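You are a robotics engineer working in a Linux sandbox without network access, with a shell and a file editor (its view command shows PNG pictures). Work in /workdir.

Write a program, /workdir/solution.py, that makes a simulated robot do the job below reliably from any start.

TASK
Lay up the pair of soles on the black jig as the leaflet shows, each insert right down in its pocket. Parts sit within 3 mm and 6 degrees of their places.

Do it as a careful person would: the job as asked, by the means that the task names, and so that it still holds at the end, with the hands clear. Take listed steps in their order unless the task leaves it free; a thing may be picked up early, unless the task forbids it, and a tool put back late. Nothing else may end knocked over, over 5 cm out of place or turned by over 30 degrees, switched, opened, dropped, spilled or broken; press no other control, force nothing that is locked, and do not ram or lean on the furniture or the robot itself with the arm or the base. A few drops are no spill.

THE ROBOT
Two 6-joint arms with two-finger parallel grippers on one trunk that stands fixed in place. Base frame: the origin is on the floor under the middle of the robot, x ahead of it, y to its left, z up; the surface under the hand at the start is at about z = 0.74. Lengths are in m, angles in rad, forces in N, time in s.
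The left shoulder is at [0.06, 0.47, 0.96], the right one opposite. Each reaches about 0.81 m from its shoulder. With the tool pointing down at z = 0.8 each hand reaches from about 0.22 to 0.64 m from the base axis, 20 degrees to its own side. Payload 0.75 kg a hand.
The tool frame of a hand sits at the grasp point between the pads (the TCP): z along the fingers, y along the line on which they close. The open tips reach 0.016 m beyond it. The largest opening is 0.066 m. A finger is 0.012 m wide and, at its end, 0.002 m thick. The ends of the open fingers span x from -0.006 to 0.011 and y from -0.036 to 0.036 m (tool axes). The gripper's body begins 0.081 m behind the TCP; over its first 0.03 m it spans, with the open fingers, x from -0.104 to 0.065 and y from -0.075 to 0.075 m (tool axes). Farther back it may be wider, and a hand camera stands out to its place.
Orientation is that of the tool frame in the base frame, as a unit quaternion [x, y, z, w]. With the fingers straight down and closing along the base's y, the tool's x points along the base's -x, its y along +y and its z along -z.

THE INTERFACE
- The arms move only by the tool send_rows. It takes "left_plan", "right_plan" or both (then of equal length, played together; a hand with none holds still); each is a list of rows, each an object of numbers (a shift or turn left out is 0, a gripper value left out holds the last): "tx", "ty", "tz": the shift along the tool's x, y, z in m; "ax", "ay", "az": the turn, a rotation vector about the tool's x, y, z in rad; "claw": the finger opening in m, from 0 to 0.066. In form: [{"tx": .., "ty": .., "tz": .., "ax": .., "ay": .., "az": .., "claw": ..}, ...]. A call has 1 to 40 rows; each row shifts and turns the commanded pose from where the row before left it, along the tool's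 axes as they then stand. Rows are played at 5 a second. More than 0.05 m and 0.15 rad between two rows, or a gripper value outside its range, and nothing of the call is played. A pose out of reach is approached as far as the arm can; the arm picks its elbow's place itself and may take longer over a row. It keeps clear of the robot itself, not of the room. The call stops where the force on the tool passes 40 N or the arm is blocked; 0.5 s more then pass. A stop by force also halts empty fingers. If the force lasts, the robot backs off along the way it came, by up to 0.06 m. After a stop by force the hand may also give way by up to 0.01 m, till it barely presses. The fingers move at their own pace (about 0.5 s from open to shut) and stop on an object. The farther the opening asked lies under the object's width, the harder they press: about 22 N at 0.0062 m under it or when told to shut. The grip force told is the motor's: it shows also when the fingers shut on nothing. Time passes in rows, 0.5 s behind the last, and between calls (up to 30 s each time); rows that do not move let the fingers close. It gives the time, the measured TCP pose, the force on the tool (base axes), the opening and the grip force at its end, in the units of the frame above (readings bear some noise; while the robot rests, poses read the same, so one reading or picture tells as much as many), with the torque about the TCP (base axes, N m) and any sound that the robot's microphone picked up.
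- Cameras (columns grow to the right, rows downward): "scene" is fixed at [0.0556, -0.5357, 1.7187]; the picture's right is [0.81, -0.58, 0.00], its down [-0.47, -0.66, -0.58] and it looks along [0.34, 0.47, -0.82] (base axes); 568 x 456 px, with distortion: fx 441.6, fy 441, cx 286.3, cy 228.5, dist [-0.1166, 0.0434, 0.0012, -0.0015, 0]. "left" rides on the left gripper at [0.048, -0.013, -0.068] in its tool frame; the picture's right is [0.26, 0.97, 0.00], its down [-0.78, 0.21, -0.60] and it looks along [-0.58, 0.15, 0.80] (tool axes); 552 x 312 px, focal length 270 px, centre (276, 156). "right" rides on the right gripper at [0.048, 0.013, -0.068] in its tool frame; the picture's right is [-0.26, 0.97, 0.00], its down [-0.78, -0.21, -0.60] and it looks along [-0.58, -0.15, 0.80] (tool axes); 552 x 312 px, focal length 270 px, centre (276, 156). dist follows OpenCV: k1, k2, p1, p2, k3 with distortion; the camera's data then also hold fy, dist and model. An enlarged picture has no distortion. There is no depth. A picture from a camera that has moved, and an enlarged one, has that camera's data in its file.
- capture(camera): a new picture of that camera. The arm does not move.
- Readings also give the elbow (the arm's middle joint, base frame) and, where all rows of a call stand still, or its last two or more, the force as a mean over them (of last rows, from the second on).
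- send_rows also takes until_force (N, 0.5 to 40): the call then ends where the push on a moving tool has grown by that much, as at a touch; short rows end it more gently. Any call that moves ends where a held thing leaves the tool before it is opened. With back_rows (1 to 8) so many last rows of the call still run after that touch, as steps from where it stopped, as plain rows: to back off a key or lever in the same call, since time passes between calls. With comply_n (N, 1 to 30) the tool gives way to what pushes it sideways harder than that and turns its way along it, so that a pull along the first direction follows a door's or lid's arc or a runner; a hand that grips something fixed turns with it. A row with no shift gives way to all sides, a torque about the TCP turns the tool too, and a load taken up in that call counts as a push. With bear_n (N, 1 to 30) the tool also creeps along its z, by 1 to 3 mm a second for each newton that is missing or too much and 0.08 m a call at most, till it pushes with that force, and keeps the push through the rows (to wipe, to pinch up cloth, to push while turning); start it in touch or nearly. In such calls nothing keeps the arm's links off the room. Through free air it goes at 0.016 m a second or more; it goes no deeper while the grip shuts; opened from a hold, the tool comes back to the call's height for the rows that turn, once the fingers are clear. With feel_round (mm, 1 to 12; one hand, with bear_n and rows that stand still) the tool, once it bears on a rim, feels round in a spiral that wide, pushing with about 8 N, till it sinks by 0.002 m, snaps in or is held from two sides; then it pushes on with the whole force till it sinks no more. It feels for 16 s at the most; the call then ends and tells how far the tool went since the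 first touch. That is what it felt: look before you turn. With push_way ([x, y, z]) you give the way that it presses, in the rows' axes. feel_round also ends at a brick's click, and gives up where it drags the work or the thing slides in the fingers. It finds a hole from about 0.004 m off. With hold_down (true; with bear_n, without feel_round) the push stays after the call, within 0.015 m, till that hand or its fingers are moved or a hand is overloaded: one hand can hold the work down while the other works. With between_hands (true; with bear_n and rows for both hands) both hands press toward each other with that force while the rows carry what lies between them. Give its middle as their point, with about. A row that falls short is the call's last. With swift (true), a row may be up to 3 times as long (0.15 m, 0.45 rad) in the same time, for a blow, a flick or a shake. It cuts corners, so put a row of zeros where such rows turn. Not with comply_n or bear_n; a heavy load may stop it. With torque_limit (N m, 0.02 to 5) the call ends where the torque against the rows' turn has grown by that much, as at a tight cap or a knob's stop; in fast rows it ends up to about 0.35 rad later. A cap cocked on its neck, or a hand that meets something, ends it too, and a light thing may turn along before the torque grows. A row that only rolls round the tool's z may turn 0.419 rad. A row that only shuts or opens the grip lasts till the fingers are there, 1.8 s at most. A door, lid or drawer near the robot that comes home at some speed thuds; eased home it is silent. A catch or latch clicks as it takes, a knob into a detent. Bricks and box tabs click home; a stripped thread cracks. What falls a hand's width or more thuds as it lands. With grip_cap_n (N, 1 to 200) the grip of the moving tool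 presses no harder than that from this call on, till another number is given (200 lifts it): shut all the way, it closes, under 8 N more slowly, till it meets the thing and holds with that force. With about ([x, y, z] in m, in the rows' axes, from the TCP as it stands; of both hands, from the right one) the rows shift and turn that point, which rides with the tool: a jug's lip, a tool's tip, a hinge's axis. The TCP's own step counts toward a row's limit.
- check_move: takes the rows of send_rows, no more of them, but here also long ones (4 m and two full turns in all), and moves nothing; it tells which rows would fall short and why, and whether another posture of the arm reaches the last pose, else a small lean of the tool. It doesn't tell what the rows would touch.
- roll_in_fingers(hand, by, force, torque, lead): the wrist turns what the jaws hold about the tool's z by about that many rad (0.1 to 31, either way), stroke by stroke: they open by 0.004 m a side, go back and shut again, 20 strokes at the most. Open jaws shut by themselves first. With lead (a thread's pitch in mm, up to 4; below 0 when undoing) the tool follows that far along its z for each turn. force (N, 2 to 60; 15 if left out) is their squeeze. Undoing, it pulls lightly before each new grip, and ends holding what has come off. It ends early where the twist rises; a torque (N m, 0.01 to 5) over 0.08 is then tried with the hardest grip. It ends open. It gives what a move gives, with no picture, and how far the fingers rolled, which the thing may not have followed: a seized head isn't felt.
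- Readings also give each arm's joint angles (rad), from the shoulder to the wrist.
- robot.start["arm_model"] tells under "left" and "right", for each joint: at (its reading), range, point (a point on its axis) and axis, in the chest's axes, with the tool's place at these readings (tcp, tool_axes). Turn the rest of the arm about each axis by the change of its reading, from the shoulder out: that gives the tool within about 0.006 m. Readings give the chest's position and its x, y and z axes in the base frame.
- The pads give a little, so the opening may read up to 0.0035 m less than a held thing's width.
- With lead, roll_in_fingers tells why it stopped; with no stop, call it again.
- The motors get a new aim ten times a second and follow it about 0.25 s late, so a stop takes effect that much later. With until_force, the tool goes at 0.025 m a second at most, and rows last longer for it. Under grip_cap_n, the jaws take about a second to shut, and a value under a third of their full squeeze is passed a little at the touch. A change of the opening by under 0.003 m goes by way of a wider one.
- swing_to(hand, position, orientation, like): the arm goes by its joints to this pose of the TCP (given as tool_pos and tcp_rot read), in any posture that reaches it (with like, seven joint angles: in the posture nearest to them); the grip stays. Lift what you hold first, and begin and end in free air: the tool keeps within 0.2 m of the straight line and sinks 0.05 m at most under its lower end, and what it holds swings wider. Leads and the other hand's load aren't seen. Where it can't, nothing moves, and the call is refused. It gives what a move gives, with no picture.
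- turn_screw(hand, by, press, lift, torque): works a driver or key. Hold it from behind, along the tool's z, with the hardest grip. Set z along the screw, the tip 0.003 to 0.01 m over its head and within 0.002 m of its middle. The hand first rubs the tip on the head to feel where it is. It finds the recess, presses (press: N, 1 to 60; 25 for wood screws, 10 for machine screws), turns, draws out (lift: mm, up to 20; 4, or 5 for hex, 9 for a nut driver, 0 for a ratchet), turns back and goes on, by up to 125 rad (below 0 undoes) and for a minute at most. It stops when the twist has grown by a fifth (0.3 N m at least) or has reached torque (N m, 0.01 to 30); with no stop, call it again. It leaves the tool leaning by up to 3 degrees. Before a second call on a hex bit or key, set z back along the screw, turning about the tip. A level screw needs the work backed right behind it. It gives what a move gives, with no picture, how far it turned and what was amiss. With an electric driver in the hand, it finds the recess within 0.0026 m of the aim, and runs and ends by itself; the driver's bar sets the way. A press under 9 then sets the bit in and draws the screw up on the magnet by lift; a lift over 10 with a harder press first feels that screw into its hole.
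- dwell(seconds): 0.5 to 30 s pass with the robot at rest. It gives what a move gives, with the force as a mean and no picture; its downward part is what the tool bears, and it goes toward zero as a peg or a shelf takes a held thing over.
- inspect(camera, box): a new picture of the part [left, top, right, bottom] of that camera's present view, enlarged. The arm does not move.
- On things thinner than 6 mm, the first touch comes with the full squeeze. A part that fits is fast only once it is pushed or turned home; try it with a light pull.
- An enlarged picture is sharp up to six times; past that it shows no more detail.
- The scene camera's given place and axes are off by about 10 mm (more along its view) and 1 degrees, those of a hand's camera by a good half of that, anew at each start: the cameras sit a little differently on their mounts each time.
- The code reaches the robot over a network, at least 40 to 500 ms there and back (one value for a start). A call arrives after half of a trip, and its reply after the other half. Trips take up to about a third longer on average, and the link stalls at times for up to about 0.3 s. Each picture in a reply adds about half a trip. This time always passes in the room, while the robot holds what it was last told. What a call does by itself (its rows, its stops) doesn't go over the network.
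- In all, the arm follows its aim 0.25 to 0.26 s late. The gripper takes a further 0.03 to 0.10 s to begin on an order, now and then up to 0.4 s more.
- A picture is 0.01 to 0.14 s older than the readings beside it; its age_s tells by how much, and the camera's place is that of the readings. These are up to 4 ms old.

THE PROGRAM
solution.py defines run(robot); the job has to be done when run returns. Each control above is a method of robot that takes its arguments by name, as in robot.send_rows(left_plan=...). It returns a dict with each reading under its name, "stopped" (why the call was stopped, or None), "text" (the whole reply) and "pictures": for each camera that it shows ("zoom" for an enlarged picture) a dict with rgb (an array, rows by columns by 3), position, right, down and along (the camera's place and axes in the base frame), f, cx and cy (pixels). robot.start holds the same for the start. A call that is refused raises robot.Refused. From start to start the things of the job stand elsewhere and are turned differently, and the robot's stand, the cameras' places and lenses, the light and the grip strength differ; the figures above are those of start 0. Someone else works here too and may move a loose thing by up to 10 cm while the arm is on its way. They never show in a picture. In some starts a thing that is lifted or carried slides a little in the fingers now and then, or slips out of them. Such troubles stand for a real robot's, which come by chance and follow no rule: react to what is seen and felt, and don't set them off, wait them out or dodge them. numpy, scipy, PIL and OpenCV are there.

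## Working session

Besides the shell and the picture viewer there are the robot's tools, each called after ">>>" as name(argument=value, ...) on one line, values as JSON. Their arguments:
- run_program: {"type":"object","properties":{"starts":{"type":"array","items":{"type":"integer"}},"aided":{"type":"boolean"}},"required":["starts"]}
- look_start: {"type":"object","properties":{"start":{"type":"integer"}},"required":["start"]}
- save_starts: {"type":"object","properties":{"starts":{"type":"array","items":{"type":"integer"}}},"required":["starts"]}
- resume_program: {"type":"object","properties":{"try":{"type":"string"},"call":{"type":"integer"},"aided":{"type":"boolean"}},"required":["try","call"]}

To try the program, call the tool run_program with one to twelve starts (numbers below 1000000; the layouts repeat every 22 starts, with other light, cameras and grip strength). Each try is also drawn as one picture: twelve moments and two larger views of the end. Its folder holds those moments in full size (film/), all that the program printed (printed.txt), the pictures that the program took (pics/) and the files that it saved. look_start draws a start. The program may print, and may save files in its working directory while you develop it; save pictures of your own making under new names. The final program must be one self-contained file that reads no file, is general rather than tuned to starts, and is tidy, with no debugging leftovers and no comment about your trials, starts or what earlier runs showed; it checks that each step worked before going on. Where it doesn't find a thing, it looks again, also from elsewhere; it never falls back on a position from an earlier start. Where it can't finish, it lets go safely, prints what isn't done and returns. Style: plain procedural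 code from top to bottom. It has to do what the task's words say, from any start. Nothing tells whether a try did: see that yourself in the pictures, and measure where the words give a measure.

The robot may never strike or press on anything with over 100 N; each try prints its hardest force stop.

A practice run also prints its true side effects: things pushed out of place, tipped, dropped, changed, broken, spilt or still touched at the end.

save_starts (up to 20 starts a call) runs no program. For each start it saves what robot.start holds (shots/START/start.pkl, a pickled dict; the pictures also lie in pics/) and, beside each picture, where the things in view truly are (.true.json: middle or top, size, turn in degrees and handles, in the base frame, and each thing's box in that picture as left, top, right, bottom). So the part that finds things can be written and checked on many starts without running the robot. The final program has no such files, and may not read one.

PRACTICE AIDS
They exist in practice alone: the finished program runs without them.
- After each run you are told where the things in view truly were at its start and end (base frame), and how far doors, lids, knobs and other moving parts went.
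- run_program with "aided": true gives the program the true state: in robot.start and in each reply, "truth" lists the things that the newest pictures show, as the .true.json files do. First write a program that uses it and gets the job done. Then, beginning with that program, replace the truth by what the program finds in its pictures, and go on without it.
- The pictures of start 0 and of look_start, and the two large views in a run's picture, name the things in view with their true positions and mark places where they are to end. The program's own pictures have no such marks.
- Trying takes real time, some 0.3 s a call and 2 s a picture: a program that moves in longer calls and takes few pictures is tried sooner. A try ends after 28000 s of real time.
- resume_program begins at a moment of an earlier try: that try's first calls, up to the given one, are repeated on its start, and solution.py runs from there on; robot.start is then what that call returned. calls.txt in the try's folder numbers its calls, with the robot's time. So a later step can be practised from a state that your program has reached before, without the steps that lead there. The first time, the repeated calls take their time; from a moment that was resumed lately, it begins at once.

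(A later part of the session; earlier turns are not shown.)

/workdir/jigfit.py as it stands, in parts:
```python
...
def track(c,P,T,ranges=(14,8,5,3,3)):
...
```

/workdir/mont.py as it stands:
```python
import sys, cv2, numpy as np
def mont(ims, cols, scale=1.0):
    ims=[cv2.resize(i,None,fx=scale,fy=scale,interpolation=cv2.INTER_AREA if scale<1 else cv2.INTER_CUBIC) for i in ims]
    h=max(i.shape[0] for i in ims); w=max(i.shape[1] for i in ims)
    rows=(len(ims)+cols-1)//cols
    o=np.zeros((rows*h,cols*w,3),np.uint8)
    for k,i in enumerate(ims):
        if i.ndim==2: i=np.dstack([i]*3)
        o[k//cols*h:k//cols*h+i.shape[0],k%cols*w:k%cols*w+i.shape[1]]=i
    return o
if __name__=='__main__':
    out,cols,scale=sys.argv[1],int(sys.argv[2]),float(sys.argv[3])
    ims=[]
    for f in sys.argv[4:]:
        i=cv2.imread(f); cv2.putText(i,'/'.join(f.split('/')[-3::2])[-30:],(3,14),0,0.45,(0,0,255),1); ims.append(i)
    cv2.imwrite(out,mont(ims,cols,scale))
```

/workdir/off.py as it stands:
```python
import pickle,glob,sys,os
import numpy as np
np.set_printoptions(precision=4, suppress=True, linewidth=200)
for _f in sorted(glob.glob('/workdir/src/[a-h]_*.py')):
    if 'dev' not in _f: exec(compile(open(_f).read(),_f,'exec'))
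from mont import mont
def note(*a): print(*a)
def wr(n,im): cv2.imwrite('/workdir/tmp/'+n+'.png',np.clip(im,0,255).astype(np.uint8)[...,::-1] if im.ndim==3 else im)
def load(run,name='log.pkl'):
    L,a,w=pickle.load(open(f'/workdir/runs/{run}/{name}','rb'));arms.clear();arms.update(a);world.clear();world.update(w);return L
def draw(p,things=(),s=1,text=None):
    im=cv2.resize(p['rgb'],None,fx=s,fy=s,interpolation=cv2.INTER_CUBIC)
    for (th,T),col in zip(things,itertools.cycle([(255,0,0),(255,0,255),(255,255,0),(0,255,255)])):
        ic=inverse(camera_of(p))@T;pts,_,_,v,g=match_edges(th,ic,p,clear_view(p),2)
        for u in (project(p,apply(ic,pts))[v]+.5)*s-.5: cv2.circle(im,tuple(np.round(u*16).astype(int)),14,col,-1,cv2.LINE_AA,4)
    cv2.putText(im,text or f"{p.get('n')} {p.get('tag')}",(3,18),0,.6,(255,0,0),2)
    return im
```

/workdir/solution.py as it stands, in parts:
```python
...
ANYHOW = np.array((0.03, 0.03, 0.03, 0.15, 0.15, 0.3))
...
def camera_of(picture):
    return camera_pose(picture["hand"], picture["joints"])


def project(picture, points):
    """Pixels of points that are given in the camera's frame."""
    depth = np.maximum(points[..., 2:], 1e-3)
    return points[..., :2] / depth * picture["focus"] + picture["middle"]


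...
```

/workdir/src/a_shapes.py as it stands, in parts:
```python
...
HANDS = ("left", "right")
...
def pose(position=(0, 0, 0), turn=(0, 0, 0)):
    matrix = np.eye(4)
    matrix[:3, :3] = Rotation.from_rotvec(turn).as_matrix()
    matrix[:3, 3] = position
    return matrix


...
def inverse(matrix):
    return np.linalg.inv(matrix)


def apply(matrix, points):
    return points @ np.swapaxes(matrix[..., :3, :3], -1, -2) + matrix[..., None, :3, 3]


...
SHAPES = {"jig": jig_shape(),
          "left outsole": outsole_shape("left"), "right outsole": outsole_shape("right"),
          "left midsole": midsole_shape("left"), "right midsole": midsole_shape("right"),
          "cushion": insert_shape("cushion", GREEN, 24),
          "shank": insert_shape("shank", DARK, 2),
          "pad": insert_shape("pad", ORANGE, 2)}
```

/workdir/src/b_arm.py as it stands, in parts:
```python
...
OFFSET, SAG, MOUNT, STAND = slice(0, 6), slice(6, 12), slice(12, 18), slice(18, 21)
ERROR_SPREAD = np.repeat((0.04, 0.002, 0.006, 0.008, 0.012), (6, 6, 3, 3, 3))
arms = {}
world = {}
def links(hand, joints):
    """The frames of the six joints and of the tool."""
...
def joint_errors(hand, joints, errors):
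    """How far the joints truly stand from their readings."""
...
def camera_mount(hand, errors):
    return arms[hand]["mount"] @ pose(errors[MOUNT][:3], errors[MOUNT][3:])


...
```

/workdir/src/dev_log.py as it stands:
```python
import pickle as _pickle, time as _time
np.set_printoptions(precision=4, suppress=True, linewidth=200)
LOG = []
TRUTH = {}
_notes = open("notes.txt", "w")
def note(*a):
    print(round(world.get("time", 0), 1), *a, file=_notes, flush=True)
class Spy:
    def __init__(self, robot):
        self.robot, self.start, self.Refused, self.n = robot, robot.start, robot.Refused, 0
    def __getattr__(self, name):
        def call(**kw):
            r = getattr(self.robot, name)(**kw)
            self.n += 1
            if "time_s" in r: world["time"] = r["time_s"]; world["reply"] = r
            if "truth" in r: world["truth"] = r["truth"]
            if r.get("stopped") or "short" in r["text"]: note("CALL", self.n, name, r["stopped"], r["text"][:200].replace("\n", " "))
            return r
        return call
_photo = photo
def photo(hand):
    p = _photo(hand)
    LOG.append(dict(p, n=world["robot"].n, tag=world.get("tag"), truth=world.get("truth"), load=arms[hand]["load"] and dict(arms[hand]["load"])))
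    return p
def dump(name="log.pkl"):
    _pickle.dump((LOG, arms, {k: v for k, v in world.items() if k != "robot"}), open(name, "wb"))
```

```bash
cd /workdir && cat > t.py <<'E'
from off import *
J=SHAPES['jig']
def test(S,hand,use):
    mine=[x for x in S if x[0]['hand']==hand];Q=np.array([x[0]['joints'] for x in mine]);D=np.array([x[3] for x in mine])
    sig=np.r_[ERROR_SPREAD,[.01]*2,[.01]*6,.005,.02,[.002]*3,[.003]*6,.003,.003,[.003]*6];groups=dict(tilt=[21,22],gain=range(23,29),f=[29],k1=[30],links=[31,32,33],back=range(34,40),scale=[40,41],gsign=range(42,48))
    idx=list(range(21))+[i for g in use for i in groups[g]]
    def f(v,per=False):
        x=np.zeros(48);x[idx]=v;out=[]
        e1=np.zeros(21);e1[SAG]=1;g=joint_errors(hand,Q,e1)
        q=Q+joint_errors(hand,Q,x[:21])+x[23:29]*(Q-Q.mean(0))+x[34:40]*D+x[42:48]*np.tanh(g/.03);F=links(hand,q);T=F[-1].copy();T[:,:3,3]+=x[31]*F[1][:,:3,0]+x[32]*F[2][:,:3,0]
        C=pose(x[STAND])@world['jig']@pose((0,0,0),(x[21],x[22],0))@inverse(world['jig'])@T@camera_mount(hand,x[:21]);V=inverse(C)@world['jig']
        for view,(p,(pts,px,n),*_) in zip(V,mine):
            X=apply(view,pts*(1+x[40],1+x[41],1));u=X[:,:2]/X[:,2:];u=u*(1+x[29]+x[30]*(u**2).sum(1,keepdims=True))*p['focus']+p['middle']
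            out.append(((u-px)*n).sum(1)*np.sqrt(40/len(n))/.4)
        return np.concatenate(out+[v/sig[idx]])
    r=optimize.least_squares(f,np.r_[arms[hand]['errors'],np.zeros(len(idx)-21)],method='lm',x_scale=.01,ftol=1e-4)
    return np.sqrt((r.fun[:-len(idx)]**2).sum()/40/len(mine))*.4,r.x[21:]*1000
for s in(10,3,0,1):
    L=load(f'009_start{s}');S=[]
    for k,p in enumerate(L):
        f=track(J,world['jig'],ANYHOW,[p],(6,4,3,2))
        if f['seen']>.3 and f['fit']>.7:
            pts,px,n=f['matches'];S.append((p,f['matches'],np.mean(((project(p,apply(inverse(camera_of(p))@f['pose'],pts))-px)*n).sum(1)**2),np.sign(p['joints']-L[k-1]['joints'])))
    for h in HANDS:
        print(s,h,'floor',np.sqrt(np.mean([x[2] for x in S if x[0]['hand']==h])).round(3),{'+'.join(u):float(test(S,h,u)[0].round(3)) for u in([],['tilt'],['gain'],['f'],['k1'],['links'],['back'],['scale'],['gsign'])})
E
time python t.py
```

```text
10 left floor 0.155 {'': 0.262, 'tilt': 0.183, 'gain': 0.231, 'f': 0.259, 'k1': 0.261, 'links': 0.24, 'back': 0.242, 'scale': 0.247, 'gsign': 0.253}
10 right floor 0.183 {'': 0.466, 'tilt': 0.454, 'gain': 0.398, 'f': 0.463, 'k1': 0.465, 'links': 0.42, 'back': 0.445, 'scale': 0.426, 'gsign': 0.46}
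3 left floor 0.187 {'': 0.326, 'tilt': 0.322, 'gain': 0.286, 'f': 0.313, 'k1': 0.322, 'links': 0.299, 'back': 0.31, 'scale': 0.297, 'gsign': 0.319}
3 right floor 0.166 {'': 0.267, 'tilt': 0.19, 'gain': 0.258, 'f': 0.267, 'k1': 0.267, 'links': 0.265, 'back': 0.257, 'scale': 0.263, 'gsign': 0.264}
0 left floor 0.158 {'': 0.259, 'tilt': 0.242, 'gain': 0.236, 'f': 0.259, 'k1': 0.259, 'links': 0.243, 'back': 0.249, 'scale': 0.247, 'gsign': 0.246}
0 right floor 0.149 {'': 0.183, 'tilt': 0.173, 'gain': 0.174, 'f': 0.182, 'k1': 0.183, 'links': 0.178, 'back': 0.178, 'scale': 0.174, 'gsign': 0.181}
1 left floor 0.164 {'': 0.307, 'tilt': 0.292, 'gain': 0.276, 'f': 0.307, 'k1': 0.307, 'links': 0.295, 'back': 0.288, 'scale': 0.301, 'gsign': 0.277}
1 right floor 0.182 {'': 0.242, 'tilt': 0.221, 'gain': 0.227, 'f': 0.241, 'k1': 0.242, 'links': 0.23, 'back': 0.237, 'scale': 0.23, 'gsign': 0.238}
real	0m44.878s
user	0m41.370s
sys	0m0.188s
```

```bash
cd /workdir; ls; ls src runs; cat mk.sh off.py; wc -l src/*
```

```text
__pycache__
cal2.py
cal4.py
dev
jigfit.py
kin.py
mk.sh
mont.py
off.py
old
pics
runs
shape.py
shots
solution.py
src
start0
t.py
tmp
vis0.py
runs:
002_start0
003_start0
004_start0
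005_start0
005_start4
006_start0
006_start4
006_start6
006_start7
007_start10
008_start0
008_start10
008_start4
009_start0
009_start1
009_start10
009_start2
009_start3
009_start5
009_start8
009_start9

src:
a_shapes.py
b_arm.py
c_vision.py
d_calib.py
dev_log.py
x1.py
#!/bin/bash
cd /workdir/src; cat $(ls [a-c]_*.py) dev_log.py $(ls [d-h]_*.py | grep -v dev_) "$@" > ../solution.py; python -m py_compile ../solution.py && wc -l ../solution.py
import pickle,glob,sys,os
import numpy as np
np.set_printoptions(precision=4, suppress=True, linewidth=200)
for _f in sorted(glob.glob('/workdir/src/[a-h]_*.py')):
    if 'dev' not in _f: exec(compile(open(_f).read(),_f,'exec'))
from mont import mont
def note(*a): print(*a)
def wr(n,im): cv2.imwrite('/workdir/tmp/'+n+'.png',np.clip(im,0,255).astype(np.uint8)[...,::-1] if im.ndim==3 else im)
def load(run,name='log.pkl'):
    L,a,w=pickle.load(open(f'/workdir/runs/{run}/{name}','rb'));arms.clear();arms.update(a);world.clear();world.update(w);return L
def draw(p,things=(),s=1,text=None):
    im=cv2.resize(p['rgb'],None,fx=s,fy=s,interpolation=cv2.INTER_CUBIC)
    for (th,T),col in zip(things,itertools.cycle([(255,0,0),(255,0,255),(255,255,0),(0,255,255)])):
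        ic=inverse(camera_of(p))@T;pts,_,_,v,g=match_edges(th,ic,p,clear_view(p),2)
        for u in (project(p,apply(ic,pts))[v]+.5)*s-.5: cv2.circle(im,tuple(np.round(u*16).astype(int)),14,col,-1,cv2.LINE_AA,4)
    cv2.putText(im,text or f"{p.get('n')} {p.get('tag')}",(3,18),0,.6,(255,0,0),2)
    return im
  193 src/a_shapes.py
  148 src/b_arm.py
  170 src/c_vision.py
   83 src/d_calib.py
   28 src/dev_log.py
   40 src/x1.py
  662 total
```

```bash
cd /workdir; cat src/a_shapes.py src/b_arm.py
```

```text
"""Lay up a pair of soles on the jig: outsoles, midsoles, cushions, shanks, pads.

The hand cameras find the jig and the parts by their edges. The jig's printed outlines
calibrate the arms. Poses are 4 x 4 matrices; lengths are in m, angles in rad.
"""
import itertools

import cv2
import numpy as np
from scipy import interpolate, ndimage, optimize
from scipy.spatial.transform import Rotation

MM = 0.001
TABLE = 0.74
HANDS = ("left", "right")


# ---------------------------------------------------------------- poses

def pose(position=(0, 0, 0), turn=(0, 0, 0)):
    matrix = np.eye(4)
    matrix[:3, :3] = Rotation.from_rotvec(turn).as_matrix()
    matrix[:3, 3] = position
    return matrix


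def spin(axis, angle):
    """Poses that turn about the x, y or z axis (0, 1, 2), for one angle or many."""
    matrix = np.tile(np.eye(4), np.shape(angle) + (1, 1))
    i, j = (axis + 1) % 3, (axis + 2) % 3
    matrix[..., i, i] = matrix[..., j, j] = np.cos(angle)
    matrix[..., j, i] = np.sin(angle)
    matrix[..., i, j] = -np.sin(angle)
    return matrix


def inverse(matrix):
    return np.linalg.inv(matrix)


def apply(matrix, points):
    return points @ np.swapaxes(matrix[..., :3, :3], -1, -2) + matrix[..., None, :3, 3]


def between(first, second):
    """Shift and turn that lead from one pose to another, in the axes of the first."""
    step = inverse(first) @ second
    turn = Rotation.from_matrix(step[..., :3, :3]).as_rotvec()
    return np.concatenate([step[..., :3, 3], turn], axis=-1)


def raised(matrix, height):
    return pose((0, 0, height)) @ matrix


def yaw_of(matrix):
    return np.arctan2(matrix[1, 0], matrix[0, 0])


def flat(matrix, height):
    """The same place and heading, lying level at this height."""
    return pose((*matrix[:2, 3], height), (0, 0, yaw_of(matrix)))


def wrapped(angle):
    return (angle + np.pi) % (2 * np.pi) - np.pi


def length(vectors):
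    return np.linalg.norm(vectors, axis=-1)


# ---------------------------------------------------------------- the shapes of the things
# Each thing has its origin in the middle of its underside. Soles point along x.

RIGHT_MIDSOLE = MM * np.array([
    (-110.8, -1.8), (-108.9, -12.2), (-103.4, -21.2), (-94.9, -27.6), (-84.8, -30.6),
    (-74.2, -31.1), (-63.5, -31.3), (-52.9, -31.6), (-42.3, -31.9), (-31.7, -32.3),
    (-21.1, -33.0), (-10.5, -34.2), (0.0, -35.4), (10.6, -36.5), (21.2, -37.1), (31.8, -37.7),
    (42.5, -38.0), (53.1, -37.5), (63.4, -35.2), (73.4, -31.5), (83.0, -26.9), (91.9, -21.2),
    (100.0, -14.2), (106.4, -5.8), (109.9, 4.2), (107.4, 14.4), (100.1, 22.1), (91.0, 27.5),
    (81.1, 31.3), (70.8, 34.0), (60.3, 35.7), (49.7, 36.4), (39.2, 35.7), (29.1, 32.2),
    (19.3, 28.2), (9.2, 24.9), (-1.0, 21.8), (-11.2, 18.9), (-21.6, 17.0), (-32.3, 16.8),
    (-42.8, 18.4), (-53.0, 21.1), (-63.3, 23.9), (-73.7, 26.0), (-84.3, 26.3), (-94.6, 23.7),
    (-103.1, 17.5), (-108.8, 8.6)])
RIM_PROFILE = MM * np.array([
    (-115, -70, -50, -30, -10, 20, 50, 80, 100, 115),
    (16.6, 16.3, 15.5, 13.7, 12.3, 11.1, 10.6, 10.9, 12.3, 15.2)])
RIGHT_PINS = MM * np.array([
    (111, -12), (111, 21), (53.5, -47.5), (53.5, 45),
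    (-88, -40.5), (-88, 34.5), (-115.5, -22.5), (-115.5, 17)])
JIG_SIZE = MM * np.array((269.6, 249.8, 12))
NEST_SPACING, PIN_HEIGHT, OUTSOLE_FLOOR = 120 * MM, 10 * MM, 3.3 * MM
FEET = {"right": 1, "left": -1}
# Length, width, corner radius and height of each insert; its pocket's middle and floor.
INSERTS = {"cushion": MM * np.array((34, 34, 17, 12)),
           "shank": MM * np.array((60, 16, 6.3, 6)),
           "pad": MM * np.array((36, 46, 12.3, 9))}
POCKETS = {"cushion": MM * np.array((-80.2, -2.4, 11)),
           "shank": MM * np.array((-18.5, -8.1, 13.5)),
           "pad": MM * np.array((50.1, -0.9, 7.5))}
# Weights on red, green and blue that come out higher on a thing than next to it.
BRIGHT, DARK = (0.3, 0.2, 0.5), (-0.4, -0.4, -0.2)
BLUE, GREEN, ORANGE = (-0.5, 0, 0.5), (-0.5, 0.7, -0.2), (0.5, 0, -0.5)


def normals(outline):
    along = np.roll(outline, -1, axis=0) - np.roll(outline, 1, axis=0)
    return along[:, ::-1] * (1, -1) / length(along)[:, None]


def sole_outline(foot, margin):
    """The outline of a midsole, counterclockwise and grown by a margin."""
    points = np.vstack([RIGHT_MIDSOLE, RIGHT_MIDSOLE[:1]]) * (1, FEET[foot])
    curve = interpolate.CubicSpline(np.linspace(0, 1, len(points)), points, bc_type="periodic")
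    outline = curve(np.arange(120) / 120)[::FEET[foot]]
    return outline + margin * normals(outline)


def rounded_outline(long, wide, radius, margin=0, count=48):
    angle = np.linspace(0, 2 * np.pi, 400) + 1e-6
    way = np.c_[np.cos(angle), np.sin(angle)]
    points = np.sign(way) * (long / 2 - radius, wide / 2 - radius) + (radius + margin) * way
    run = np.r_[0, np.cumsum(length(np.diff(points, axis=0)))]
    return interpolate.interp1d(run, points, axis=0)(np.arange(count) * run[-1] / count)


def midsole_top(x):
    return 17.6 * MM - 0.0481 * x


def rim_top(x):
    return np.interp(x, *RIM_PROFILE)


def ring(outline, top, colour, bottom=None, hole=False, line=False):
    """Edge points. With a bottom it is a wall's silhouette, with line a printed line."""
    ones = np.ones(len(outline))
    return {"top": np.c_[outline, top * ones],
            "bottom": np.c_[outline, (top if bottom is None else bottom) * ones],
            "out": np.c_[normals(outline), 0 * ones] * (-1 if hole else 1),
            "colour": np.outer(ones, colour), "line": line * ones > 0}


def shape(outline, height, rings, turns=1):
    """A thing that looks the same in so many headings."""
    edges = {key: np.concatenate([each[key] for each in rings]) for key in rings[0]}
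    return dict(edges, outline=outline, height=height * np.ones(len(outline)), turns=turns)


def outsole_shape(foot):
    outer, inner = sole_outline(foot, 3.6 * MM), sole_outline(foot, 0.45 * MM)
    top = rim_top(outer[:, 0])
    return shape(outer, top + 1.5 * MM, [ring(outer, top + 0.4 * MM, BLUE),
                                         ring(inner, top - 0.4 * MM, BLUE, hole=True)])


def midsole_shape(foot, pockets=tuple(POCKETS)):
    outline = sole_outline(foot, 0)
    top = midsole_top(outline[:, 0])
    rings = [ring(outline, top - 0.8 * MM, BRIGHT)]
    for kind in pockets:
        rim = rounded_outline(*INSERTS[kind][:3], margin=0.47 * MM, count=40)
        rim = rim + POCKETS[kind][:2] * (1, FEET[foot])
        rings.append(ring(rim, midsole_top(rim[:, 0]), BRIGHT, hole=True))
    return shape(outline, top, rings)


def insert_shape(kind, colour, turns):
    *size, height = INSERTS[kind]
    outline, bevel = rounded_outline(*size), 0.8 * MM
    rings = [ring(outline, height - bevel, colour, bottom=bevel)]
    if kind == "shank":
        rings.append(ring(rounded_outline(*size, margin=-bevel), height, BRIGHT))
    return shape(outline, height, rings, turns)


def jig_shape():
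    board = rounded_outline(*JIG_SIZE[:2], 4 * MM, count=80) - (0.4 * MM, 0)
    rings = [ring(sole_outline(foot, 2.4 * MM) - (0, side * NEST_SPACING / 2), JIG_SIZE[2],
                  BRIGHT, line=True) for foot, side in FEET.items()]
    rings.append(ring(board, JIG_SIZE[2] - 1.7 * MM, DARK, bottom=1.7 * MM))
    return shape(board, JIG_SIZE[2], rings)


SHAPES = {"jig": jig_shape(),
          "left outsole": outsole_shape("left"), "right outsole": outsole_shape("right"),
          "left midsole": midsole_shape("left"), "right midsole": midsole_shape("right"),
          "cushion": insert_shape("cushion", GREEN, 24),
          "shank": insert_shape("shank", DARK, 2),
          "pad": insert_shape("pad", ORANGE, 2)}


# ---------------------------------------------------------------- the arms
# Joints: waist, shoulder, elbow, forearm roll, wrist pitch, wrist roll; all are zero with
# the arm stretched out ahead. "joints" are the angles as the robot reads them.

UPPER_ARM, FOREARM, WRIST = 0.3059, 0.3, 0.1997
LOWEST = np.array((-2.2, -2.6, 0.42, -2.4, 0.22, -3.02))
HIGHEST = np.array((2.2, -0.18, 2.6, 2.4, 2.12, 3.02))
WRIST_TO_TOOL = pose((WRIST, 0, 0)) @ spin(1, np.pi / 2)
OPEN = 0.066
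# An arm's errors: joint offsets, sag under gravity, camera shift and turn, shoulder shift.
OFFSET, SAG, MOUNT, STAND = slice(0, 6), slice(6, 12), slice(12, 18), slice(18, 21)
ERROR_SPREAD = np.repeat((0.04, 0.002, 0.006, 0.008, 0.012), (6, 6, 3, 3, 3))

arms = {}
world = {}


def links(hand, joints):
    """The frames of the six joints and of the tool."""
    frame, frames = pose(arms[hand]["shoulder"]), []
    for i, (axis, reach) in enumerate(zip((2, 1, 1, 0, 1, 0), (0, 0, UPPER_ARM, 0, FOREARM, 0))):
        frame = frame @ pose((reach, 0, 0)) @ spin(axis, joints[..., i])
        frames.append(frame)
    return frames + [frame @ WRIST_TO_TOOL]


def joint_angles(hand, tool):
    """Inverse kinematics. Out of reach, the elbow comes out straight."""
    wrist = tool[..., :3, 3] - WRIST * tool[..., :3, 2] - arms[hand]["shoulder"]
    waist = np.arctan2(wrist[..., 1], wrist[..., 0])
    cosine = (length(wrist) ** 2 - UPPER_ARM ** 2 - FOREARM ** 2) / (2 * UPPER_ARM * FOREARM)
    elbow = np.arccos(np.clip(cosine, -1, 1))
    shoulder = -np.arctan2(wrist[..., 2], length(wrist[..., :2])) - np.arctan2(
        FOREARM * np.sin(elbow), UPPER_ARM + FOREARM * np.cos(elbow))
    rest = spin(1, -shoulder - elbow) @ spin(2, -waist) @ tool @ inverse(WRIST_TO_TOOL)
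    return np.stack([waist, shoulder, elbow, np.arctan2(rest[..., 1, 0], -rest[..., 2, 0]),
                     np.arccos(np.clip(rest[..., 0, 0], -1, 1)),
                     np.arctan2(rest[..., 0, 1], rest[..., 0, 2])], axis=-1)


def joint_errors(hand, joints, errors):
    """How far the joints truly stand from their readings."""
    frames = links(hand, joints)
    weights = ((1, 8, (0.21, 0, 0, 1)), (3, 7, (0.19, 0, 0, 1)), (6, 9, (-0.015, 0, -0.1, 1)))
    torque = np.zeros(np.shape(joints))
    for i, axis in enumerate((2, 1, 1, 0, 1, 0)):
        for link, weight, middle in weights:
            if link >= i:
                lever = (frames[link] @ middle - frames[i][..., 3])[..., :3]
                torque[..., i] += np.sum(
                    frames[i][..., :3, axis] * np.cross(lever, (0, 0, -weight)), axis=-1)
    return errors[OFFSET] + errors[SAG] * torque


def tool_pose(hand, joints=None, errors=None):
    """Where the tool truly is."""
    joints = arms[hand]["joints"] if joints is None else joints
    errors = arms[hand]["errors"] if errors is None else errors
    return pose(errors[STAND]) @ links(hand, joints + joint_errors(hand, joints, errors))[-1]


def camera_pose(hand, joints, errors=None):
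    errors = arms[hand]["errors"] if errors is None else errors
    return tool_pose(hand, joints, errors) @ camera_mount(hand, errors)


def camera_mount(hand, errors):
    return arms[hand]["mount"] @ pose(errors[MOUNT][:3], errors[MOUNT][3:])


def joints_for(hand, tool, exact=True):
    """The readings at which the tool truly has this pose."""
    errors = arms[hand]["errors"]
    true = joint_angles(hand, pose(-errors[STAND]) @ tool)
    joints = true - errors[OFFSET]
    for _ in range(2 * exact):
        joints = true - joint_errors(hand, joints, errors)
    joints[..., 2] = np.where(true[..., 2] > 0.3, joints[..., 2], 0)
    return wrapped(joints)


def allowed(joints, margin=0):
    return np.all((joints > LOWEST + margin) & (joints < HIGHEST - margin), axis=-1)


def pointing(heading, lean, camera_ahead):
    """Fingers that point down and lean toward a heading, closing across it."""
    return spin(2, heading) @ spin(1, np.pi - lean) @ spin(2, np.pi * camera_ahead)


def frame_of(axes, position):
    matrix = pose(position)
    matrix[:3, :3] = Rotation.from_matrix(np.transpose(axes)).as_matrix()
    return matrix


def given_camera(shot):
    return frame_of([shot["right"], shot["down"], shot["along"]], shot["position"])


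def set_up_arms(robot):
    world["robot"] = robot
    chest = np.round(robot.start["chest position"], 3)
    for hand in HANDS:
        model = robot.start["arm_model"][hand]
        tool = frame_of(model["tool_axes"], chest + model["tcp"])
        arms[hand] = {"shoulder": chest + model["point"][1], "errors": np.zeros(21),
                      "mount": inverse(tool) @ given_camera(robot.start["pictures"][hand]),
                      "width": robot.start[hand + "_width"], "load": None}
        arms[hand]["joints"] = arms[hand]["aim"] = joint_angles(hand, tool)


def send(hand, rows, **options):
    """Play rows and note where the hand has got to. Tells whether they all ran."""
    arm = arms[hand]
    reply = world["robot"].send_rows(**{hand + "_plan": rows}, **options)
    tool = pose(reply[hand + "_tool_pos"], Rotation.from_quat(reply[hand + "_tcp_rot"]).as_rotvec())
    arm["joints"], arm["width"] = joint_angles(hand, tool), reply[hand + "_width"]
    ran = not reply["stopped"] and "short" not in reply["text"]
    if not ran:
        arm["aim"] = arm["joints"]
    return ran


def move(hand, legs, rest=4, claw=None, **options):
    """Follow legs of (joint waypoints, share of full speed), then rest for some rows."""
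    arm = arms[hand]
    aims = [arm["aim"]]
    for waypoints, pace in legs:
        path = np.concatenate([np.linspace(a, b, 12)
                               for a, b in zip([aims[-1], *waypoints], waypoints)])
        tools = links(hand, path)[-1]
        steps = between(tools[:-1], tools[1:])
        rows = np.max([length(steps[:, :3]) / 0.044, length(steps[:, 3:]) / 0.135,
                       np.abs(np.diff(path, axis=0)).max(axis=1) / 0.2], axis=0)
        run = np.r_[0, np.cumsum(rows / pace + 1e-9)]
        stops = np.linspace(0, run[-1], int(np.ceil(run[-1])) + 1)[1:]
        aims.extend(interpolate.interp1d(run, path, axis=0)(stops))
    aims.extend([aims[-1]] * rest)
    tools = links(hand, np.array(aims))[-1]
    rows = [dict(zip(("tx", "ty", "tz", "ax", "ay", "az"), step.tolist()))
            for step in between(tools[:-1], tools[1:])]
    if claw is not None:
        rows[0]["claw"] = float(claw)
    arm["aim"] = aims[-1]
    return all(send(hand, rows[i:i + 40], **options) for i in range(0, len(rows), 40))
```

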